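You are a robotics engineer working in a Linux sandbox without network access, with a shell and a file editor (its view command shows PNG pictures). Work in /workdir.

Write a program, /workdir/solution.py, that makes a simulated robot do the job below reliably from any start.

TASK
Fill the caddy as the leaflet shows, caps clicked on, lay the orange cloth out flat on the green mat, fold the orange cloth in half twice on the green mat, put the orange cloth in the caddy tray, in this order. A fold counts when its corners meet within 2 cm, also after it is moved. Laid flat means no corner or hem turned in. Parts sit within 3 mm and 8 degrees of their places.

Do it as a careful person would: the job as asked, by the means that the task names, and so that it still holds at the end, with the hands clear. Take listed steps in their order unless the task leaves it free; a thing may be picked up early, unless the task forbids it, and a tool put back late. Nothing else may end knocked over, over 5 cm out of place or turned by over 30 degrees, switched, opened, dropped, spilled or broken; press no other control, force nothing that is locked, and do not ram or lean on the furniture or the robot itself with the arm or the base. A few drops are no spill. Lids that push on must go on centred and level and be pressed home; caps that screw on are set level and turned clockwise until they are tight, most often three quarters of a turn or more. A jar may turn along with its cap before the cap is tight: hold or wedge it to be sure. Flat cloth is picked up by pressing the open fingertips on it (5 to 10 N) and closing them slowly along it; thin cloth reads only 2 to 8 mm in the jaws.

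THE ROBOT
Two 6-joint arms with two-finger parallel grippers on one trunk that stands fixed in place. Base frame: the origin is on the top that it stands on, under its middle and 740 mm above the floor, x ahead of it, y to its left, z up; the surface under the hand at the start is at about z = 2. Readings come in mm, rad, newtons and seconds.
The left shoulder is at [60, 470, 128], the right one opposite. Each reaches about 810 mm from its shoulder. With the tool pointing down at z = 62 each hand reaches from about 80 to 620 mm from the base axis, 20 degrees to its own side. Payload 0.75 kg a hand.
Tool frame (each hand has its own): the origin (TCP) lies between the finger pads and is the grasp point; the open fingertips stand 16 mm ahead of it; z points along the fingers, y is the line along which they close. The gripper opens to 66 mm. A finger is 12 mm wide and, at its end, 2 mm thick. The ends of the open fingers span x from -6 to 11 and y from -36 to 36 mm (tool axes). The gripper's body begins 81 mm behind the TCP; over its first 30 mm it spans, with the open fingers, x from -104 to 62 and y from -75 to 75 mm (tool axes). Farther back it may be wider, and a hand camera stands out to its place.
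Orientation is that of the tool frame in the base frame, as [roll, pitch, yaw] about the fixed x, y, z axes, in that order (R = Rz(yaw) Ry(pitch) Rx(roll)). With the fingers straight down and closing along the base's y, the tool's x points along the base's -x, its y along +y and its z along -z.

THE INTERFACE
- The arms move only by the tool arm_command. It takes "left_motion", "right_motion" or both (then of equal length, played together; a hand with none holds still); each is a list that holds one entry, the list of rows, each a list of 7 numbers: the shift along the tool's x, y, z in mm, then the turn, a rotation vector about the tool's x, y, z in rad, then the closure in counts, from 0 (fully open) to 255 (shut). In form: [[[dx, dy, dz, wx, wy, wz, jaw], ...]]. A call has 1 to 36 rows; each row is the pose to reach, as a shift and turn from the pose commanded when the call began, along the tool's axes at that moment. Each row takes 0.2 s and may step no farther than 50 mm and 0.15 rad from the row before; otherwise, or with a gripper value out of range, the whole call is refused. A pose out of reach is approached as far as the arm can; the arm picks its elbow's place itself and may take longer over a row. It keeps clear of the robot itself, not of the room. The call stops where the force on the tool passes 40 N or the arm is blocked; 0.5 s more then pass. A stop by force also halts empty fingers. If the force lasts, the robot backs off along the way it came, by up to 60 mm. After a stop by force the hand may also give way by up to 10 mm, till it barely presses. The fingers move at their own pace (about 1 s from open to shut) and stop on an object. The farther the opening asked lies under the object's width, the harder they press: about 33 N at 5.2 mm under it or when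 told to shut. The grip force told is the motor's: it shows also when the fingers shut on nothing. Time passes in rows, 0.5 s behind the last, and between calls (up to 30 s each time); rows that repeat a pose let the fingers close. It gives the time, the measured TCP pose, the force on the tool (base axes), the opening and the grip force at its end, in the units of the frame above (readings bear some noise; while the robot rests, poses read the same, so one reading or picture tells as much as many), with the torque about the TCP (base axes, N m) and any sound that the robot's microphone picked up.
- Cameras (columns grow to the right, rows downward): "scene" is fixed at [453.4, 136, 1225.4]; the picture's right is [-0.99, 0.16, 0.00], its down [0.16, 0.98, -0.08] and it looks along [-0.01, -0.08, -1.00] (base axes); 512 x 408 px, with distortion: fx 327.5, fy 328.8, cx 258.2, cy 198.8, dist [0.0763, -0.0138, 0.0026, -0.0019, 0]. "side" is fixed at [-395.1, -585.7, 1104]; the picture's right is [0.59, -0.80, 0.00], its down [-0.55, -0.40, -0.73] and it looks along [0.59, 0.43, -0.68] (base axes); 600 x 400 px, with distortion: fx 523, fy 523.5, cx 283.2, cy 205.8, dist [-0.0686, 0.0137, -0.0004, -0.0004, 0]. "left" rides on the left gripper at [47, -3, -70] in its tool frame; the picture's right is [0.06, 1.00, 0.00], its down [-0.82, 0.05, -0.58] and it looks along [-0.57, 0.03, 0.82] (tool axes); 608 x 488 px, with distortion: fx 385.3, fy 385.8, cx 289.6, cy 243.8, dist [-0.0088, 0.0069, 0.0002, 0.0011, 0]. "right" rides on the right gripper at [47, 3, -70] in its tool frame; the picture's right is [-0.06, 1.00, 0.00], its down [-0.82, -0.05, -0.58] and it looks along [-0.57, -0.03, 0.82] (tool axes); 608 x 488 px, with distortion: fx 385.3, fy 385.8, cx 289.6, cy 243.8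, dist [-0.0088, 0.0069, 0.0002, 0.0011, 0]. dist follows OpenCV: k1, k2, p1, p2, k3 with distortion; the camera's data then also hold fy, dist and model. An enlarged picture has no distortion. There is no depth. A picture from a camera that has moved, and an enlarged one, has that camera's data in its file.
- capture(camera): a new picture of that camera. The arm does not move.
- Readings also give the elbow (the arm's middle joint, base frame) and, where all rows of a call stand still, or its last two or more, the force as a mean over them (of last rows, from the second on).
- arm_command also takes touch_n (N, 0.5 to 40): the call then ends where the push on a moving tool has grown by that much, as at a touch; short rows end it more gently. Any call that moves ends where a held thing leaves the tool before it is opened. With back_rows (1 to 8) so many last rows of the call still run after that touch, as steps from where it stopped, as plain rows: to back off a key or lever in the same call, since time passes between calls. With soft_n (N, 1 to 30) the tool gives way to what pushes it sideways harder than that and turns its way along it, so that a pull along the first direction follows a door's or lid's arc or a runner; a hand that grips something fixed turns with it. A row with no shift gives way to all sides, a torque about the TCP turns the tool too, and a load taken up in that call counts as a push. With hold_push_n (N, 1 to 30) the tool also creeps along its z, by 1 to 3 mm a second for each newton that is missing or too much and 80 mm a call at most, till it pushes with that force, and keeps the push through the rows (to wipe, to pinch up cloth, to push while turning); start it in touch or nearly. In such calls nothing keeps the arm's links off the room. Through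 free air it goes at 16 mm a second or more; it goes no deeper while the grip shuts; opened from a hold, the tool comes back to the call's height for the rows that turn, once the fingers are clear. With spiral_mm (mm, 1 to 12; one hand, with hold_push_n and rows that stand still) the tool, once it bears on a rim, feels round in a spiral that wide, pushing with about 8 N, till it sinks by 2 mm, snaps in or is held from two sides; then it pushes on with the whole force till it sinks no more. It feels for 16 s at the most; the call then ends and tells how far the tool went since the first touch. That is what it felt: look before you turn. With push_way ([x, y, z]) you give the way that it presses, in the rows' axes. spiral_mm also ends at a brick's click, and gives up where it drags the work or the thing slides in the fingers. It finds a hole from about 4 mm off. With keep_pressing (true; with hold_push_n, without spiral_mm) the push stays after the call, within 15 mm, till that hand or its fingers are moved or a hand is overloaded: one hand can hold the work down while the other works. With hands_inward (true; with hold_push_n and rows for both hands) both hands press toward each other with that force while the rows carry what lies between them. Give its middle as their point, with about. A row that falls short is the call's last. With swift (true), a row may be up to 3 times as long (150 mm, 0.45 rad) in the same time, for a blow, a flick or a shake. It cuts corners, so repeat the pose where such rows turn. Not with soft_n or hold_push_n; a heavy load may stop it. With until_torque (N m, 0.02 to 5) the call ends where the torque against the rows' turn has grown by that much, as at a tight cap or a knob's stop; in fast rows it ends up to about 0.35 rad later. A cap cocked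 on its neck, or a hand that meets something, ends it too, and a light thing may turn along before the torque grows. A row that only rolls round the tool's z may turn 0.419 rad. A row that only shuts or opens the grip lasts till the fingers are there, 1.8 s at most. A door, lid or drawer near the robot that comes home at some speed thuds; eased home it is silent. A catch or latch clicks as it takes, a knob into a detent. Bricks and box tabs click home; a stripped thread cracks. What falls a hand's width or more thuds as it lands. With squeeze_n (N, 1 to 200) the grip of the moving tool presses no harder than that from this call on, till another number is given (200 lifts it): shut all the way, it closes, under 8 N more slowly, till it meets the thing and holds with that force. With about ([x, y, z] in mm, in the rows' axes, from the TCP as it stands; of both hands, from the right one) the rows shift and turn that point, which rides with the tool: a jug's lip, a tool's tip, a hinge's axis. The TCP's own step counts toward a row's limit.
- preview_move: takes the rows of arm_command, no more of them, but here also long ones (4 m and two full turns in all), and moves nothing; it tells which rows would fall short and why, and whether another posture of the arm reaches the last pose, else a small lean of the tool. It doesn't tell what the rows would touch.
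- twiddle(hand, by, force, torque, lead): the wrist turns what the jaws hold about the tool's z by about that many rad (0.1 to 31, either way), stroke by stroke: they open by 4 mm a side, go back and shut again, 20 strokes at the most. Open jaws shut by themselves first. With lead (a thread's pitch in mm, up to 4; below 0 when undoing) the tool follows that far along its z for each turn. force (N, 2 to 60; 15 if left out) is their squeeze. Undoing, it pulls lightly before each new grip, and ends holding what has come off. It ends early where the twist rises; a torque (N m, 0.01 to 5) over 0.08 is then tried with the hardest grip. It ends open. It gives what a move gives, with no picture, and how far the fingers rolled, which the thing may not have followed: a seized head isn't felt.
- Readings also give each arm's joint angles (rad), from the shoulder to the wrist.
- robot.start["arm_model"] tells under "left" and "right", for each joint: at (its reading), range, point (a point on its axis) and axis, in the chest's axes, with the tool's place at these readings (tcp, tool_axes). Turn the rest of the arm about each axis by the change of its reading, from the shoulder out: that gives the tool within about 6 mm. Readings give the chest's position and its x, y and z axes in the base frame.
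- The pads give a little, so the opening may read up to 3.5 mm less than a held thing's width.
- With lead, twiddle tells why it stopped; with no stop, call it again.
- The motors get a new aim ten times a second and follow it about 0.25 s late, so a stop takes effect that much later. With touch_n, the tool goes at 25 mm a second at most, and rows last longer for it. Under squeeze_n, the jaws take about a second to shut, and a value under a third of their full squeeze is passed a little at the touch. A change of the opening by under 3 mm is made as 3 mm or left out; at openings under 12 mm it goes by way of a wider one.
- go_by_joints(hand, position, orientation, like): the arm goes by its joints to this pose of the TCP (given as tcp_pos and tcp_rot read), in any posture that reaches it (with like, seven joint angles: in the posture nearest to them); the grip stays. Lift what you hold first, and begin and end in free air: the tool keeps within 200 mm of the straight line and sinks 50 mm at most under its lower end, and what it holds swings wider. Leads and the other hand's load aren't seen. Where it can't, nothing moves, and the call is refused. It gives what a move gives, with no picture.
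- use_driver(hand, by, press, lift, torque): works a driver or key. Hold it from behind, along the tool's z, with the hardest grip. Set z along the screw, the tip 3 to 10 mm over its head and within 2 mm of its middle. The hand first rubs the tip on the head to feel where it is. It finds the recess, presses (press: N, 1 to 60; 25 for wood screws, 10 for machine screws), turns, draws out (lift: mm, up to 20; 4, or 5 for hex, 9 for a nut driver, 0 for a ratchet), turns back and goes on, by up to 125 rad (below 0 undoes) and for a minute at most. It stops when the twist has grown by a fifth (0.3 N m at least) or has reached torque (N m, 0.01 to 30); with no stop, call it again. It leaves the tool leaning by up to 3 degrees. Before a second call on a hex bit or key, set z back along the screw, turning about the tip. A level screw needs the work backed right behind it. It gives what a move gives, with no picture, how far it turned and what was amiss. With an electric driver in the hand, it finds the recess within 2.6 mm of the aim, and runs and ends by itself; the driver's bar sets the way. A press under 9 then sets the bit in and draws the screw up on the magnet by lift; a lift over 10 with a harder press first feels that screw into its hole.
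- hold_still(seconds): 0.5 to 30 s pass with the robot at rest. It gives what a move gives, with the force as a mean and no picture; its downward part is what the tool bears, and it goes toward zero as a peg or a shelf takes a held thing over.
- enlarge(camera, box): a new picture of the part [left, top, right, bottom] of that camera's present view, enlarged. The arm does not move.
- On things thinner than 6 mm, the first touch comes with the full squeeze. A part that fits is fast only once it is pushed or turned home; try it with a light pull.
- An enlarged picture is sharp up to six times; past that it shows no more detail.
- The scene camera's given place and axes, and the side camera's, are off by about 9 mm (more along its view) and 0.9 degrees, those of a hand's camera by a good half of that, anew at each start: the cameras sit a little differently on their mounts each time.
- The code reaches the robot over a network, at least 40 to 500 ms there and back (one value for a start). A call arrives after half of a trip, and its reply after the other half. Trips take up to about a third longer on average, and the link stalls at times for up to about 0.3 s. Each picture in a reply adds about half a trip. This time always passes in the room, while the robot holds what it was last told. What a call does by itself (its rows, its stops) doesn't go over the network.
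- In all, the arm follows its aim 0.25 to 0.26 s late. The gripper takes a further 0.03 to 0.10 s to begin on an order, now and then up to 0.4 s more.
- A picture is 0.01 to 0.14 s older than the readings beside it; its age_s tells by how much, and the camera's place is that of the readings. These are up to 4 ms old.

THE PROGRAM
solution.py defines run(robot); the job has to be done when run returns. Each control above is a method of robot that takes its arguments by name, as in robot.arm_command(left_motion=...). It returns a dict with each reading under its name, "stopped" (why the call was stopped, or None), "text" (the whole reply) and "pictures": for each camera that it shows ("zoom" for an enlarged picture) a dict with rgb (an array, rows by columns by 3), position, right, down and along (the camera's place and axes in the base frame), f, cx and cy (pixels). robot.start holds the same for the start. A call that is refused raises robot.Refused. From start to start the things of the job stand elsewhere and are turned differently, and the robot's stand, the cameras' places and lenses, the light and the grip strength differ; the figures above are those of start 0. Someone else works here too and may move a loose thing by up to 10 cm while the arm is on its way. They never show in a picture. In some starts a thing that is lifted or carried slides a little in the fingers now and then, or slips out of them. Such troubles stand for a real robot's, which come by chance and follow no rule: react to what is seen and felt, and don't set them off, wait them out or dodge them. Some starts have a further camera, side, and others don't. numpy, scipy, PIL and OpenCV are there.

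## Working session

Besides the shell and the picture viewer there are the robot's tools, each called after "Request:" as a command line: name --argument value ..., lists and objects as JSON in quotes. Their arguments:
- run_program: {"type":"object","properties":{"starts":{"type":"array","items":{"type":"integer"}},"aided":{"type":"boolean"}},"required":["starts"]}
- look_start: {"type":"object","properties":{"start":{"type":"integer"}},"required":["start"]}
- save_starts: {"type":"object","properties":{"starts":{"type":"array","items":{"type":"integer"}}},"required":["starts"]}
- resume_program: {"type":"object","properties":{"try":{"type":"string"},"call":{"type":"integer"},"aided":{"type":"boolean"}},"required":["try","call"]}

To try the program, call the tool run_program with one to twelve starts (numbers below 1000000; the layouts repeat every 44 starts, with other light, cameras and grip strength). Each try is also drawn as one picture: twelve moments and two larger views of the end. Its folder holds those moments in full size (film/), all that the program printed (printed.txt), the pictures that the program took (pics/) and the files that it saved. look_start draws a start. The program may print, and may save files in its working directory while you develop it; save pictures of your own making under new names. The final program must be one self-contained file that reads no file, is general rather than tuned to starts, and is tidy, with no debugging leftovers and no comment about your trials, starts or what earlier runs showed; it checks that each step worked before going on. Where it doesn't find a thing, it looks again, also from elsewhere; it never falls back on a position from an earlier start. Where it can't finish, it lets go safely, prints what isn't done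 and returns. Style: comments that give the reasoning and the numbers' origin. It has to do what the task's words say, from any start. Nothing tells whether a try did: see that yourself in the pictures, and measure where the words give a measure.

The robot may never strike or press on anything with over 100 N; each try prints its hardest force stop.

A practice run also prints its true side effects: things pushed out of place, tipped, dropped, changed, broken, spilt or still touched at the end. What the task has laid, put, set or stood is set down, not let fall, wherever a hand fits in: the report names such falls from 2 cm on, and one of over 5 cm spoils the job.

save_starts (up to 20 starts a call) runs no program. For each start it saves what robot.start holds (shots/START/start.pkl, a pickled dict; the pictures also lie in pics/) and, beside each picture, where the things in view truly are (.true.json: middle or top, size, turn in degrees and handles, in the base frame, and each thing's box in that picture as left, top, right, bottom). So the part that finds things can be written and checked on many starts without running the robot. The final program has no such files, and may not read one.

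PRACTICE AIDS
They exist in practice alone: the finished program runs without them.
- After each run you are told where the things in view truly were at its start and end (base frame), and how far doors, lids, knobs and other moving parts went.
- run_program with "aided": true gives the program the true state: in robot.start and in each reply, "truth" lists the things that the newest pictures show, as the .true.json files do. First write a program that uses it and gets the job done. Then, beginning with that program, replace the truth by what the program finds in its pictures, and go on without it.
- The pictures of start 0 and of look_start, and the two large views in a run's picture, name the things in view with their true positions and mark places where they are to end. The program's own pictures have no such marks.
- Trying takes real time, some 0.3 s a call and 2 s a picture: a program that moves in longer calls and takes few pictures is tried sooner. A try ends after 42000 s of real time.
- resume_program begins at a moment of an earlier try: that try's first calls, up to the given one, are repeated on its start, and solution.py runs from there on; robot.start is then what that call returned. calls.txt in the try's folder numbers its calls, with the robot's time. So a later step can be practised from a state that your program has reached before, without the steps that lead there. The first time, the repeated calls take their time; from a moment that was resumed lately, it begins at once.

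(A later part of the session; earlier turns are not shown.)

```bash
cd /workdir && head -30 src/a_core.py && wc -l src/*.py && cat mk.sh && cat x40.py | head -120
```

```text
import copy
import itertools
import re

import cv2
import numpy as np
from scipy.ndimage import binary_fill_holes, distance_transform_edt, gaussian_filter1d, map_coordinates
from scipy.optimize import least_squares
from scipy.spatial import cKDTree
from scipy.spatial.transform import Rotation

# ---------------------------------------------------------------------------
# Geometry.  Lengths are mm and angles rad; a pose is (position, axes as columns).
# ---------------------------------------------------------------------------

X, Y, Z = np.eye(3)


class Trouble(Exception):
    """A step could not be done, and trying on would not help."""


class Setback(Trouble):
    """An attempt went wrong, and another may go better."""


def turn(vector):
    return cv2.Rodrigues(np.asarray(vector, float))[0]


   309 src/a_core.py
   347 src/b_sight.py
   290 src/c_rig.py
   315 src/d_parts.py
    76 src/dev.py
    18 src/devc.py
    30 src/devk.py
   455 src/e_caddy.py
   735 src/f_cloth.py
   278 src/g_fold.py
    64 src/h_main.py
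  2917 total
#!/bin/bash
# usage: mk.sh xN.py  -> solution.py (dev build)
cat src/[a-z]_*.py src/dev.py src/devc.py src/devk.py "$@" > solution.py && python3 -c "import ast;ast.parse(open('solution.py').read())"
def run(robot):
    pickle.dump(dict(robot.start),open('start.pkl','wb'))
    spy=Spy(robot); spy.quiet=True; DEV['shots']=1; DEV['cap']=CAP; job=Job(spy); DEV['rig']=job.rig
    try:
        try:
            if CLOTH_ONLY: job.rig.survey(); job.rig.caddy.empty=set(); job.put_cloth_away()
            else: job.do()
            print('DONE')
        except Exception: print(traceback.format_exc()); print('NOTDONE',job.step)
        job.leave()
    except Exception: print(traceback.format_exc())
    finally: pickle.dump(spy.log,open('log.pkl','wb'))
CAP=6300; CLOTH_ONLY=False
```

```bash
cd /workdir && sed -i '1i import contextlib' src/a_core.py && cat src/a_core.py
```

```text
import contextlib
import copy
import itertools
import re

import cv2
import numpy as np
from scipy.ndimage import binary_fill_holes, distance_transform_edt, gaussian_filter1d, map_coordinates
from scipy.optimize import least_squares
from scipy.spatial import cKDTree
from scipy.spatial.transform import Rotation

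# ---------------------------------------------------------------------------
# Geometry.  Lengths are mm and angles rad; a pose is (position, axes as columns).
# ---------------------------------------------------------------------------

X, Y, Z = np.eye(3)


class Trouble(Exception):
    """A step could not be done, and trying on would not help."""


class Setback(Trouble):
    """An attempt went wrong, and another may go better."""


def turn(vector):
    return cv2.Rodrigues(np.asarray(vector, float))[0]


def turn_of(axes):
    return Rotation.from_matrix(axes).as_rotvec()


def unit(vector):
    vector = np.asarray(vector, float)
    return vector / (np.linalg.norm(vector, axis=-1, keepdims=True) + 1e-12)


def length(vector):
    return np.linalg.norm(vector, axis=-1)


def wrap(angle):
    return (angle + np.pi) % (2 * np.pi) - np.pi


def level(angle):
    """The level unit vector with this bearing."""
    return np.array([np.cos(angle), np.sin(angle), 0.0])


def bearing(vector):
    return np.arctan2(vector[1], vector[0])


def at_height(point, z):
    return np.array([point[0], point[1], z], float)


def tool_axes(heading, lean=0.0, spin=0.0):
    """Fingers down, then leant to point along the heading, then rolled about themselves."""
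    return turn(Z * heading) @ turn(-Y * lean) @ np.diag([-1.0, 1.0, -1.0]) @ turn(Z * spin)


def raised(pose, height):
    return pose[0] + height * Z, pose[1]


def between(first, last, share):
    return (first[0] + share * (last[0] - first[0]),
            first[1] @ turn(share * turn_of(first[1].T @ last[1])))


class Camera:
    """A picture with the lens and the pose that it was taken with."""

    def __init__(self, picture, gains=None):
        self.rgb = picture["rgb"] if gains is None else np.minimum(picture["rgb"] * gains, 255).round().astype(np.uint8)
        self.smooth = cv2.GaussianBlur(self.rgb.astype(np.float32), (0, 0), 0.7)
        self.position = np.array(picture["position"], float)
        u, _, vt = np.linalg.svd(np.array([picture[k] for k in ("right", "down", "along")], float).T)
        self.axes = u @ vt
        self.focus = np.array([picture["f"], picture.get("fy", picture["f"])], float)
        self.middle = np.array([picture["cx"], picture["cy"]], float)
        self.dist = np.array(picture.get("dist", [0] * 5), float)

    def placed(self, position, axes):
        other = copy.copy(self)
        other.position, other.axes = position, axes
        return other

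    def nudged(self, change):
        return self.placed(self.position + change[:3], turn(change[3:6]) @ self.axes)

    def depth(self, points):
        return (np.asarray(points) - self.position) @ self.axes[:, 2]

    def project(self, points):
        local = (np.asarray(points, float) - self.position) @ self.axes
        # The lens model holds only near the picture, so what lies far outside is pinned there.
        x, y = (np.clip(local[..., k] / np.maximum(local[..., 2], 1e-3), -1.5, 1.5) for k in (0, 1))
        k1, k2, p1, p2, k3 = self.dist
        r2 = x * x + y * y
        gain = 1 + r2 * (k1 + r2 * (k2 + r2 * k3))
        bent = np.stack([x * gain + 2 * p1 * x * y + p2 * (r2 + 2 * x * x),
                         y * gain + p1 * (r2 + 2 * y * y) + 2 * p2 * x * y], -1)
        return bent * self.focus + self.middle

    def sees(self, points, margin=3):
        pixels = self.project(points)
        size = np.array(self.rgb.shape[1::-1])
        return (self.depth(points) > 20) & np.all((pixels >= margin) & (pixels <= size - 1 - margin), -1)

    def rays(self, pixels):
        matrix = np.array([[self.focus[0], 0, self.middle[0]], [0, self.focus[1], self.middle[1]], [0, 0, 1]])
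        pixels = np.asarray(pixels, float)
        flat = cv2.undistortPoints(pixels.reshape(-1, 1, 2), matrix, self.dist).reshape(-1, 2)
        return (np.c_[flat, np.ones(len(flat))] @ self.axes.T).reshape(pixels.shape[:-1] + (3,))

    def on_plane(self, pixels, z):
        rays = self.rays(pixels)
        return self.position + rays * ((z - self.position[2]) / rays[..., 2])[..., None]


def sample(image, pixels, order=1):
    return map_coordinates(image, [pixels[..., 1], pixels[..., 0]], order=order, mode="nearest")


# ---------------------------------------------------------------------------
# One arm: its kinematics, and how the truth and the command differ from its readings.
# ---------------------------------------------------------------------------

# Shoulder to elbow, elbow to wrist, wrist to TCP, the upper arm's kink and the joints' ranges,
# all from robot.start["arm_model"].  Joints: waist, shoulder, elbow, roll, pitch, roll.
UPPER_ARM, FOREARM, WRIST, KINK = 305.9, 300.0, 199.7, 0.1956
LOWEST = np.array([-3.0, -1.78, 0.20, -3.0, 0.05, -3.0])
HIGHEST = np.array([3.0, 1.21, 3.05, 3.0, 2.15, 3.0])
FLANGE = np.array([[0, 0, 1], [0, 1, 0], [-1, 0, 0.0]])
# A soft joint stops short of its command: by its give times the arm's weight on it (rad per
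# kg m) and by its friction (rad).  Both are first guesses; Arm.learn() refines them.
GIVE = np.array([0, -0.018, -0.027, -0.3, 0, 0])
FRICTION = np.array([0.005, 0.010, 0.0105, 0.0035, 0.006, 0.007])
# How much each joint yields to a torque, against the others.
SOFTNESS = np.array([1, 1, 1.5, 4, 4, 4])
# How far each error of an arm is to be expected from zero.  The task's text gives "some
# millimetres and 2 to 6 degrees" at the tool, and 5 mm and half a degree for a hand's camera.
ERROR_SPREAD = np.r_[0.015, [0.03] * 5,     # the joints' zeros
                     0.05, 0.05, 0.1, 0.1,  # bending under weight, shoulder to wrist pitch
                     4, 4, 4, 0.01, 0.01,   # the foot's place and tilt
                     4, 3, 5, [0.006] * 3]   # the camera on its mount


class Arm:
    def __init__(self, name, start):
        self.name = name
        self.shoulder = np.array(start["arm_model"][name]["point"][1], float) + [0, 0, start["chest position"][2]]
        self.errors = np.zeros(len(ERROR_SPREAD))
        # The left arm is the right one's mirror image, so three of its joints count backwards.
        self.signs = np.array([-1, 1, 1, -1, 1, -1]) if name == "left" else np.ones(6)
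        self.jaw = 0
        self.read(start)
        self.way = np.zeros(6)
        self.lead = np.array([-FRICTION, 0 * FRICTION, FRICTION])
        self.goal = self.q
        self.aim = self.forward(self.q + GIVE * self.weight(self.q))
        self.aim_known = False
        self.target = None
        # The camera's mount as the task's text gives it: pitched by 35 degrees, rolled by 0.06 rad.
        roll = turn(Z * (-0.06 if name == "left" else 0.06))
        self.mount = (roll @ [47.0, 0, -70.0], roll @ turn(-Y * np.radians(35)) @ turn(Z * np.pi / 2))
        self.lens = Camera(start["pictures"][name])
        self.sightings, self.tips, self.gains = [], None, None

    def read(self, reply):
        self.reading = (np.array(reply[self.name + "_tcp_pos"], float),
                        Rotation.from_euler("xyz", reply[self.name + "_tcp_rot"]).as_matrix())
        self.q = np.array(reply[self.name + "_joint angles"])[[0, 1, 3, 4, 5, 6]] * self.signs
        self.width = reply[self.name + "_width"]
        self.force = np.array(reply[self.name + "_wrist_force"], float)

    def links(self, q):
        """The tool's pose, and each joint's axis and a point on it."""
        waist = turn(Z * q[0])
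        upper = waist @ turn(Y * (q[1] + KINK - np.pi / 2))
        fore = upper @ turn(Y * (q[2] - KINK))
        rolled = fore @ turn(X * q[3])
        hand = rolled @ turn(Y * q[4]) @ turn(X * q[5])
        elbow = self.shoulder + UPPER_ARM * upper[:, 0]
        wrist = elbow + FOREARM * fore[:, 0]
        return ((wrist + WRIST * hand[:, 0], hand @ FLANGE),
                np.array([Z, waist[:, 1], waist[:, 1], fore[:, 0], rolled[:, 1], hand[:, 0]]),
                np.array([self.shoulder, self.shoulder, elbow, wrist, wrist, wrist]))

    def forward(self, q):
        return self.links(q)[0]

    def inverse(self, pose):
        """The joints for a pose, with the wrist bent the way that it starts; None out of reach."""
        position, axes = pose
        wrist = position - WRIST * axes[:, 2] - self.shoulder
        cosine = (wrist @ wrist - UPPER_ARM ** 2 - FOREARM ** 2) / (2 * UPPER_ARM * FOREARM)
        if abs(cosine) > 1.04:
            return None
        bend = np.arccos(np.clip(cosine, -1, 1))
        rise = (np.arctan2(wrist[2], np.hypot(wrist[0], wrist[1]))
                + np.arctan2(FOREARM * np.sin(bend), UPPER_ARM + FOREARM * np.cos(bend)))
        m = (turn(Z * bearing(wrist)) @ turn(Y * (bend - rise))).T @ axes @ FLANGE.T
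        return np.array([bearing(wrist), np.pi / 2 - rise - KINK, bend + KINK, np.arctan2(m[1, 0], -m[2, 0]),
                         np.arccos(np.clip(m[0, 0], -1, 1)), np.arctan2(m[0, 1], m[0, 2])])

    def weight(self, q):
        """The arm's weight as a moment about each joint (kg m), from rough masses of its links."""
        (position, axes), joint_axes, points = self.links(q)
        centres = np.array([(points[1] + points[2]) / 2, (points[2] + points[3]) / 2, points[3],
                            position - 90 * axes[:, 2]])
        masses = np.array([1.0, 0.9, 0.3, 0.8]) * (np.array([2, 3, 5, 6]) > np.arange(6)[:, None])
        arms = masses @ centres - masses.sum(1)[:, None] * points
        return (arms[:, 0] * joint_axes[:, 1] - arms[:, 1] * joint_axes[:, 0]) / 1000

    def joint_errors(self, q):
        return self.errors[:6] + np.r_[0, self.errors[6:10], 0] * self.weight(q)

    def truly(self, q):
        """Where the tool truly is when the joints read q."""
        position, axes = self.forward(q + self.joint_errors(q))
        tilt = turn([self.errors[13], self.errors[14], 0])
        return self.shoulder + self.errors[10:13] + tilt @ (position - self.shoulder), tilt @ axes

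    def joints_for(self, pose, slack=0.0):
        """What the joints have to read for the tool to be truly at this pose; None out of reach.

        A joint that would pass its end by less than `slack` stays at that end.
        """
        tilt = turn([self.errors[13], self.errors[14], 0]).T
        true_q = self.inverse((self.shoulder + tilt @ (pose[0] - self.shoulder - self.errors[10:13]), tilt @ pose[1]))
        if true_q is None:
            return None
        q = true_q - self.joint_errors(true_q - self.errors[:6])
        return np.clip(q, LOWEST, HIGHEST) if np.all((q > LOWEST - slack) & (q < HIGHEST + slack)) else None

    def reaches(self, pose, elbow=0.45):
        """Whether the pose can be had with elbow and wrist bent; straight, they fall short of commands."""
        q = self.joints_for(pose)
        return q is not None and q[2] > elbow and q[4] > 0.22

    def follows(self, poses):
        """Whether the tool can go through these poses along straight lines, with no joint passing its end."""
        plan = [self.joints_for(between(a, b, share), 0.05) for a, b in zip(poses, poses[1:]) for share in np.linspace(0, 1, 7)]
        return all(q is not None for q in plan) and np.abs(np.diff(plan, axis=0)).max() < 1.2

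    def read_camera(self, camera):
        """A picture's own pose is free of the readings' noise, so it gives the joints best."""
        axes = camera.axes @ self.mount[1].T
        q = self.inverse((camera.position - axes @ self.mount[0], axes))
        if q is not None and np.abs(q - self.q).max() < 0.1:
            self.q = q

    def true_mount(self, errors=None):
        errors = self.errors if errors is None else errors
        return self.mount[0] + errors[15:18], turn(errors[18:21]) @ self.mount[1]

    def eye(self, pose):
        """The hand camera's pose when the tool is at this one."""
        offset, axes = self.true_mount()
        return pose[0] + pose[1] @ offset, pose[1] @ axes

    def eye_slopes(self, q):
        """How the hand camera shifts and turns with each of the arm's errors, as columns."""
        pose, joint_axes, points = self.links(q + self.joint_errors(q))
        eye, none = self.eye(pose)[0], np.zeros((3, 3))
        joints = np.c_[np.cross(joint_axes, eye - points), joint_axes].T
        tilts = np.c_[np.cross([X, Y], eye - self.shoulder), [X, Y]].T
        return np.c_[joints, (joints * self.weight(q))[:, 1:5], np.r_[np.eye(3), none], tilts,
                     np.r_[pose[1], none], np.r_[none, pose[1]]]

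    @property
    def pose(self):
        return self.truly(self.q)

    def heading(self, point):
        return bearing(np.asarray(point)[:2] - self.shoulder[:2])

    def sinking_way(self):
        """The way to shift the command so that the soft joints press straight down and don't wander."""
        (position, _), joint_axes, points = self.links(self.q)
        slopes = np.cross(joint_axes, position - points)
        # Friction holds part of the load, so that about 0.7 of the springs' give shows.
        return unit(0.7 * unit(-(SOFTNESS * slopes[:, 2]) @ slopes) - 0.3 * Z)

    def command_for(self, q):
        """The pose to command so that the joints go on to q, given the way that each goes."""
        change = q - self.goal
        self.way = np.where(np.abs(change) > 3e-4, np.sign(change), self.way)
        self.goal = np.where(np.abs(change) > 3e-4, q, self.goal)
        return self.forward(q + GIVE * self.weight(q) + self.lead[self.way.astype(int) + 1, np.arange(6)])

    def learn(self, start_q):
        """After a free move: what is left to the goal corrects the command or the joints' leads."""
        short = self.goal - self.q
        if not self.aim_known:
            # Pressing shifts the command by an amount that isn't told, but doesn't turn it.
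            self.aim = (self.aim[0] + self.reading[0] - self.forward(self.goal)[0], self.aim[1])
            self.aim_known = True
        elif np.abs(short).max() < 0.04:
            moved = np.abs(self.q - start_q) > 0.001
            self.lead[self.way.astype(int) + 1, np.arange(6)] += 0.6 * short * moved
            usual = np.outer([-1, 0, 1], FRICTION)
            self.lead = usual + np.clip(self.lead - usual, -0.015, 0.015)
```

```bash
cd /workdir && cat src/g_fold.py src/h_main.py
```

```text
# ---------------------------------------------------------------------------
# Folding the cloth and putting it away.
#
# A cloth that hangs from the line of its fold has its halves level by their own weight, so the
# first fold is made by lifting it there and laying it down from its hems.  A pinch from above takes
# only the top layer of two; so for the second fold one hand raises the near end by the fold that
# it still holds, the other gets a finger under both corners, and they turn that end over like a page.
# ---------------------------------------------------------------------------

FLAT_LEAN = 1.0  # with the jaws wide open, the gripper's body then just clears the table
SMOOTH_LAYERS = 2.25  # two layers that are clamped smoothly by their faces read less than this


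def upper_side(axes):
    """The way from the lower finger to the upper one."""
    return axes[:, 1] * np.sign(axes[2, 1])


def lower_finger_at(point, axes, width):
    return tip_pose(point + (width / 2 + 1) * upper_side(axes), axes)


def lower_finger_of(arm):
    return tip_of(arm) - (arm.width / 2 + 1) * upper_side(arm.pose[1])


class Folding(Flattening):
    def __init__(self, rig):
        super().__init__(rig)
        # Folded once, the cloth lies along the mat's x, where each arm reaches both its ends.
        self.middle = self.mat.world([-22, min(-90 - self.mat.place[1], 10), CLOTH_TOP])
        self.uneven = 0

    def trim(self, arms, within=2.5):
        """Shifts the commands by what the tools lack of their targets; unlike settle() it learns nothing from that."""
        for _ in range(3):
            rows = {arm: [(arm.forward(arm.goal), arm.aim)] for arm in arms if length(arm.pose[0] - arm.target[0]) > within}
            if not rows:
                return
            for arm in rows:
                arm.aim = (arm.aim[0] + 0.8 * (arm.pose[0] - arm.target[0]), arm.aim[1])
            self.rig.send(rows)

    def shift_and_grip(self, orders):
        """Each hand works its fingers evenly while it goes to a pose; orders are (pose, jaw)."""
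        rows = {}
        for arm, (pose, arm.jaw) in orders.items():
            plan = self.rig.rows_for(arm, [between(arm.target or arm.pose, pose, share) for share in np.linspace(0.2, 1, 6)])
            rows[arm], arm.target = [(arm.forward(q), arm.command_for(q)) for q in plan], pose
        self.rig.send(rows, gradually=True)

    def trailing(self, arm, tip, axes, tilt):
        """The pose with the fingers tilted toward the cloth that trails to the right, as far as they can be."""
        for angle in np.arange(tilt, -0.01, -0.05):
            pose = tip_pose(tip, turn(-self.along * angle) @ axes)
            if arm.reaches(pose, 0.7):
                return pose
        return self.eased(arm, tip, turn(-self.along * tilt * (arm is self.rig.left)) @ axes)

    def fold_first(self, outline):
        """Returns the outline of the cloth folded once.  The left hand still holds the fold's near end."""
        rig, right = self.rig, self.rig.right
        far_left, far_right, near_right, near_left = outline.corners(X)
        near, far = (near_left + near_right) / 2, (far_left + far_right) / 2
        line = unit(far - near)
        spots = {}
        for arm, end, inward in zip(rig.arms, (near, far), (line, -line)):
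            tip = outline.edge(end, inward) + 11 * inward
            # Pressing bends the arm so that the finger away from its shoulder rises; that one starts lower.
            spots[arm] = tip, turn(0.007 * np.sign(arm.shoulder[1]) * line) @ needed(self.hand_at(arm, tip, bearing(-line), True))[1]
        # Where the right hand has to lean, it needs room toward the robot.
        self.hover({arm: self.facing(arm, tip - 22 * line * (arm is rig.left), axes) for arm, (tip, axes) in spots.items()})
        for arm, inward in zip(rig.arms, (line, -line)):
            # The close look tells how far the hem is; where its middle is, the corners told better.
            tip, axes = spots[arm]
            spots[arm] = Outline([rig.picture(arm)], tip, 120).edge(tip - 11 * inward, inward, 14) + 11 * inward, axes
        self.pinch(spots, 33)
        # A ridge that is gathered evenly reads 1.5 to 4.5 mm.  Any other lets one half slip out farther
        # than the other, so it is pushed flat again; only if that keeps happening does it have to do.
        if not all(1.45 < arm.width < 4.5 or (holds(arm) and self.uneven >= 5) for arm in rig.arms):
            self.uneven += 1
            self.slide({arm: (0 * Z, jaw_for(PINCH_WIDTH)) for arm in rig.arms}, PINCH_FORCE)
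            self.lift(rig.arms, 110)
            raise Setback("the pinch did not gather the cloth evenly")
        self.lift(rig.arms, 45)
        middle, span = (spots[right][0] + spots[rig.left][0]) / 2, length(spots[right][0] - spots[rig.left][0])
        end, angle = self.middle + 55 * self.left_way, wrap(bearing(self.along) - bearing(line))

        def go(steps, **options):
            rig.move({arm: [self.trailing(arm, at_height(place, z) + side * span / 2 * turn(Z * angle * share) @ line,
                                          tool_axes(bearing(-line) + angle * share), tilt) for place, z, share, tilt in steps]
                      for arm, side in zip(rig.arms, (-1, 1))}, speed=105, free=False, **options)

        # The hems touch down with the hands at 125 mm.  They are brought in at a glancing angle and
        # then drawn along, so that no corner stays turned under.
        reach = (end[1] + 262)
        steps = [(end - back * self.left_way, z, 1, tilt) for back, z, tilt in
                 ((reach, 158, 0.4), (reach - 10, 134, 0.42), (reach - 80, 114, 0.5), (reach - 172, 34, 0.6), (0, 15, 0.6))]
        go([(middle + 0.15 * (steps[0][0] - middle), 160, 0, 0), ((middle + steps[0][0]) / 2, 165, 0.5, 0.2), steps[0]], rest=3)
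        self.note("hang")
        self.check_hold(rig.arms)
        go(steps[1:])
        self.note("laid")
        self.check_hold(rig.arms)
        place, axes = right.pose
        right.target = None
        self.shift_and_grip({right: ((place + 12 * self.left_way, axes), jaw_for(30))})
        self.lift([right], 110)
        views = (rig.view_of(right, self.middle + 25 * self.along, 0, lean, 0, 430, 0.15) for lean in np.arange(0, 0.9, 0.1))
        rig.swing({right: next(pose for pose in views if right.reaches(pose, 0.6))}, jaws={right: 0})
        return Outline([rig.look(right)], self.middle)

    def take_corners(self, corner, along):
        """The right hand gets a finger under the raised end, and clamps both layers near their corner.

        Returns where it holds them, and the tool's axes.
        """
        rig, right = self.rig, self.rig.right
        inward = np.cross(Z, along)
        # The right hand leans away from the left one throughout: a turn in the cloth's plane would warp it.
        axes = turn(-inward * FLAT_LEAN) @ turn(along * 0.42) @ tool_axes(bearing(along), 0, -np.pi / 2)

        def finger(depth, aside, z):
            return lower_finger_at(at_height(corner + depth * along + aside * inward, z), axes, FULL_WIDTH)

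        rig.swing({right: finger(-35, -50, 70)}, jaws={right: 0})
        for _ in range(2):
            rig.move({right: [finger(-25, 10, 25), finger(-8, 64, 9)]}, speed=110)
            self.trim([right])
            self.shot("before", right)
            # The finger goes in where the edge is high, well past the lower layer's hem.  It draws
            # back as it makes for the corners: cloth that is pushed buckles, and cloth that is drawn doesn't.
            for pose in (finger(38, 64, 7), finger(26, 30, 13)):
                rig.move({right: [pose]}, speed=50, free=False)
                self.trim([right])
                self.shot("slid", right)
            place = at_height(corner + 27 * along + 28 * inward, 22)
            self.shift_and_grip({right: (tip_pose(place, axes), SHUT)})
            self.shot("clamped", right)
            if HELD < right.width < SMOOTH_LAYERS:
                return place, axes
            self.shift_and_grip({right: (finger(26, 30, 14), 0)})
            rig.move({right: [finger(-25, 30, 14)]}, speed=60, free=False)
        raise Setback("the fingers did not get both corners smoothly")

    def fold_second(self, outline):
        rig, left, right = self.rig, self.rig.left, self.rig.right
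        along, inward, _ = outline.box(X)[0].T
        # The raised end comes forward by so much that it doesn't draw the rest along, and toward the
        # corners by so much that its hem stays all but taut.
        fold_start, fold_axes = at_height(tip_of(left) - 18 * inward + 25 * along, 77), left.pose[1]
        left.target = None
        rig.move({left: [tip_pose(fold_start, fold_axes)]}, speed=60, free=False)
        self.trim([left], 5)
        outline = Outline([rig.picture(right)], self.middle)
        far_fold, near_corner = outline.farthest(along + inward), outline.farthest(-along - inward)
        far_corner = outline.squared(along, -inward)
        self.shot("lifted %s" % np.round([far_fold[:2], far_corner[:2], near_corner[:2]]).tolist())
        corner_start, flat = self.take_corners(near_corner, along)
        held = tip_of(right) - near_corner
        # The upper half slides some 12 mm on as it is let go.  It is left 5 mm long, since carrying draws it back by 8 mm.
        fold_end = at_height(far_fold - 21 * along - 17 * inward, 20)
        corner_end = at_height(far_corner - (held @ along + 8) * along + (held @ inward - 2) * inward, 15)
        paths = {left: [], right: []}
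        for share in np.linspace(0, 1, 11)[1:]:
            rise, turned = np.sin(np.pi * share), min(1, 1.6 * share)
            paths[left].append(self.eased(left, fold_start + share * (fold_end - fold_start) + rise * (62 * Z + 12 * inward),
                                          fold_axes @ turn(-Z * np.pi * turned)))
            axes = turn(inward * FLAT_LEAN * min(1, 1.3 * share)) @ flat
            paths[right].append(self.eased(right, corner_start + share * (corner_end - corner_start) + rise * 82 * Z, axes))
        rig.move(paths, speed=90, turning=0.8, free=False)
        self.trim(rig.arms, 3)
        self.shot("over %s" % np.round([fold_end[:2], corner_end[:2]]).tolist(), right, left)
        self.check_hold(rig.arms)
        # The left hand's lower finger stays between the layers while it opens.  The right hand's
        # near finger stays too, and then strokes the corners down, which stand up in front of it.
        # It has to stay clear of the lying layers, which it would drag along; and when the taut hem
        # is let go, the soft arm springs down and outward by some 6 mm.
        fold_axes, stroking = left.target[1], turn(-inward * 0.2) @ right.target[1]
        corner_end += 5 * Z + 4 * inward
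        self.shift_and_grip({left: (lower_finger_at(fold_end, fold_axes, 22), jaw_for(22)),
                             right: (lower_finger_at(corner_end, stroking, 36), jaw_for(36))})
        self.shot("open", right)
        rig.move({left: [lower_finger_at(fold_end + 24 * inward + 8 * Z, fold_axes, 22)],
                  right: [lower_finger_at(corner_end + (held @ along) * along - 16 * inward, stroking, 36)]}, speed=60, free=False)
        self.shot("stroke", right)
        rig.move({left: [(left.target[0] + 16 * inward + 62 * Z, fold_axes)], right: [raised(right.target, 90)]}, speed=80, free=False)
        self.shot("off", right)
        for arm in rig.arms:
            rig.fix_aim(arm)

    def check_folded(self, outline, size, slack, fill):
        """The outline has to be a full rectangle of this size; a layer that is off makes it larger, or ragged."""
        if not outline.found:
            raise Setback("the cloth is not where it was")
        measured = outline.box(X)[1]
        self.note("box %s fill %.3f hidden %d" % (measured.round(), outline.area / measured.prod(), len(outline.cut)), outline)
        # Should it have to be laid out again, only a corner on its open side is of use.
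        self.closed = list(outline.corners(X)[[0, 3] if measured[0] > 200 else [0, 2, 3]])
        if np.any(np.abs(measured - size) > slack) or outline.area < fill * measured.prod():
            raise Setback("the layers of the cloth do not lie on each other")

    def fold_twice(self, outline):
        """Returns the outline of the cloth, folded twice."""
        self.busy = True
        once = self.fold_first(outline)
        # A fold stands up as a loop, and its outer side adds some 6 mm.  Corners that are 2 cm apart
        # leave about 7 % of the rectangle bare.
        self.check_folded(once, (CLOTH_SIDE + 5, CLOTH_SIDE / 2 + 7), 7, 0.93)
        self.fold_second(once)
        twice = self.find(self.middle + CLOTH_SIDE / 4 * self.along)
        self.check_folded(twice, CLOTH_SIDE / 2, 14, 0.9)
        # No picture shows corners that lie under others, but it is known where they lay before.  Of the
        # 2 cm allowed, 6 mm are left for the first fold, and for how far the second drew them along.
        along, inward, _ = once.box(X)[0].T
        beyond = twice.squared(along, -inward) - once.squared(along, -inward)
        self.note("beyond %s" % beyond[:2].round())
        if length(beyond) > 14.5:
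            raise Setback("the corners of the second fold do not meet")
        return twice

    def carry(self, outline):
        """The left hand takes the second fold, which ties all layers together, and tows the cloth into the tray."""
        rig, arm, caddy = self.rig, self.rig.left, self.rig.caddy
        _, _, near_right, near_left = outline.corners(X)
        tail = outline.box(X)[0][:, 0]

        def hand(tail):
            """The fingers close across the fold, the outer one lower.  For the reach's sake they lean along it too."""
            return turn(Z * bearing(tail)) @ turn(-Y * 0.45) @ turn(-X * 0.35 * tail[0] ** 2) @ tool_axes(np.pi / 2)

        edge = outline.edge((near_right + near_left) / 2, tail)
        for depth in (26, 32, 38):
            self.hover({arm: drawn_back((edge, hand(tail)), 110)})
            edge = Outline([rig.picture(arm)], edge, 120).edge(edge, tail, 20)
            # The outer finger slides on the mat, and pushes the edge up against the inner one, which stays.
            self.touch({arm: (edge + (depth - 8) / 2 * tail + 8 * Z, hand(tail))}, (depth + 8) / 0.9, 4)
            self.shot("down", arm)
            self.slide({arm: ((depth + 8) / 2 * tail, SHUT)}, 4, 11)
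            if arm.width > HELD:
                break
            self.lift([arm], 35)
        else:
            raise Setback("the pinch missed the cloth")
        self.shot("pinched", arm)
        self.lift([arm], 10)
        way, tray = caddy.axes[:, 1], caddy.world(TRAY_MIDDLE)
        route = [tip_of(arm)] + [at_height(tray + ahead * way + aside * X, z) for ahead, aside, z in
                                 (((edge - tray) @ way + 25, -42, 18), (-190, -36, 20), (-125, -27, 46), (-70, -20, 46), (20, -10, 32), (59, -9, 14))]
        path = []
        for start, end in zip(route, route[1:]):
            count = 1 + int(length(end - start) / 25)
            for k in range(count):
                # The hand turns as the cloth does, which follows it like a trailer 150 mm long.
                tail = unit(at_height(150 * tail - (end - start) / count, 0))
                path.append(tip_pose(start + (k + 1) / count * (end - start), hand(tail)))
        rig.move({arm: path}, speed=100, free=False)
        self.trim([arm], 4)
        self.shot("in", arm)
        rig.stay({arm: jaw_for(30)}, rows=3)
        rig.move({arm: [raised(path[-1], 40), raised(path[-1], 130)]}, speed=80, free=False)
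        self.shot("off", arm)
        rig.fix_aim(arm)

    def check_in_tray(self):
        caddy = self.rig.caddy
        outline = self.look(caddy.world(TRAY_MIDDLE))
        self.check_folded(outline, CLOTH_SIDE / 2 + 4, 14, 0.925)
        # The two loops add 6 mm to the sides, and a half that has slid by 2 cm adds at least as much again.
        if outline.box(X)[1].sum() > CLOTH_SIDE + 12.5:
            raise Setback("the layers of the cloth have slid on each other")
        out = np.abs(caddy.own(outline.rim) - TRAY_MIDDLE)[:, :2].max()
        self.note("out %.0f" % out)
        if out > TRAY_HALF + 12:
            raise Setback("the cloth lies over the tray's rim")
        return outline


# ---------------------------------------------------------------------------
# The job.
# ---------------------------------------------------------------------------


class Job:
    STEPS = ["fill the caddy", "lay the cloth out flat", "fold it in half twice", "put it in the tray"]

    def __init__(self, robot):
        self.rig = Rig(robot)
        self.parts, self.cloth, self.step = CaddyWork(self.rig), None, 0

    def do(self):
        self.rig.survey()
        self.parts.fill()
        self.rig.go_home(self.rig.arms)
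        self.put_cloth_away()

    def put_cloth_away(self):
        """A cloth that is badly folded, or comes apart on its way, is laid out flat again."""
        cloth = self.cloth = Folding(self.rig)
        around = cloth.mat.world([0, -330, 0])
        while self.step < len(self.STEPS):
            self.step = 1
            outline = cloth.flatten(around)
            cloth.note("flat", outline)
            try:
                self.step, around = 2, cloth.middle
                outline = cloth.fold_twice(outline)
                self.step = 3
                self.parts.look_for_caddy()
                cloth.carry(outline)
                self.parts.look_for_caddy()
                cloth.check_in_tray()
                self.step = 4
            except Setback as setback:
                cloth.note("setback %s" % setback)
                print("The cloth has to be laid out again: %s." % setback)

    def leave(self):
        """Sets down what the hands still hold, and takes them clear of everything."""
        for _ in range(3):
            try:
                if self.parts.load:
                    self.parts.recover()
                if self.cloth:
                    self.cloth.let_go()
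                else:
                    self.rig.go_home(self.rig.arms)
                return
            except Trouble as trouble:
                print("The hands are not yet clear: %s." % trouble)


def run(robot):
    job = Job(robot)
    try:
        job.do()
        print("The job is done.")
    except Exception as trouble:  # Whatever went wrong, the hands still have to let go.
        print("Not done: %s (%s)." % (", ".join(job.STEPS[job.step:]), trouble))
    job.leave()
```

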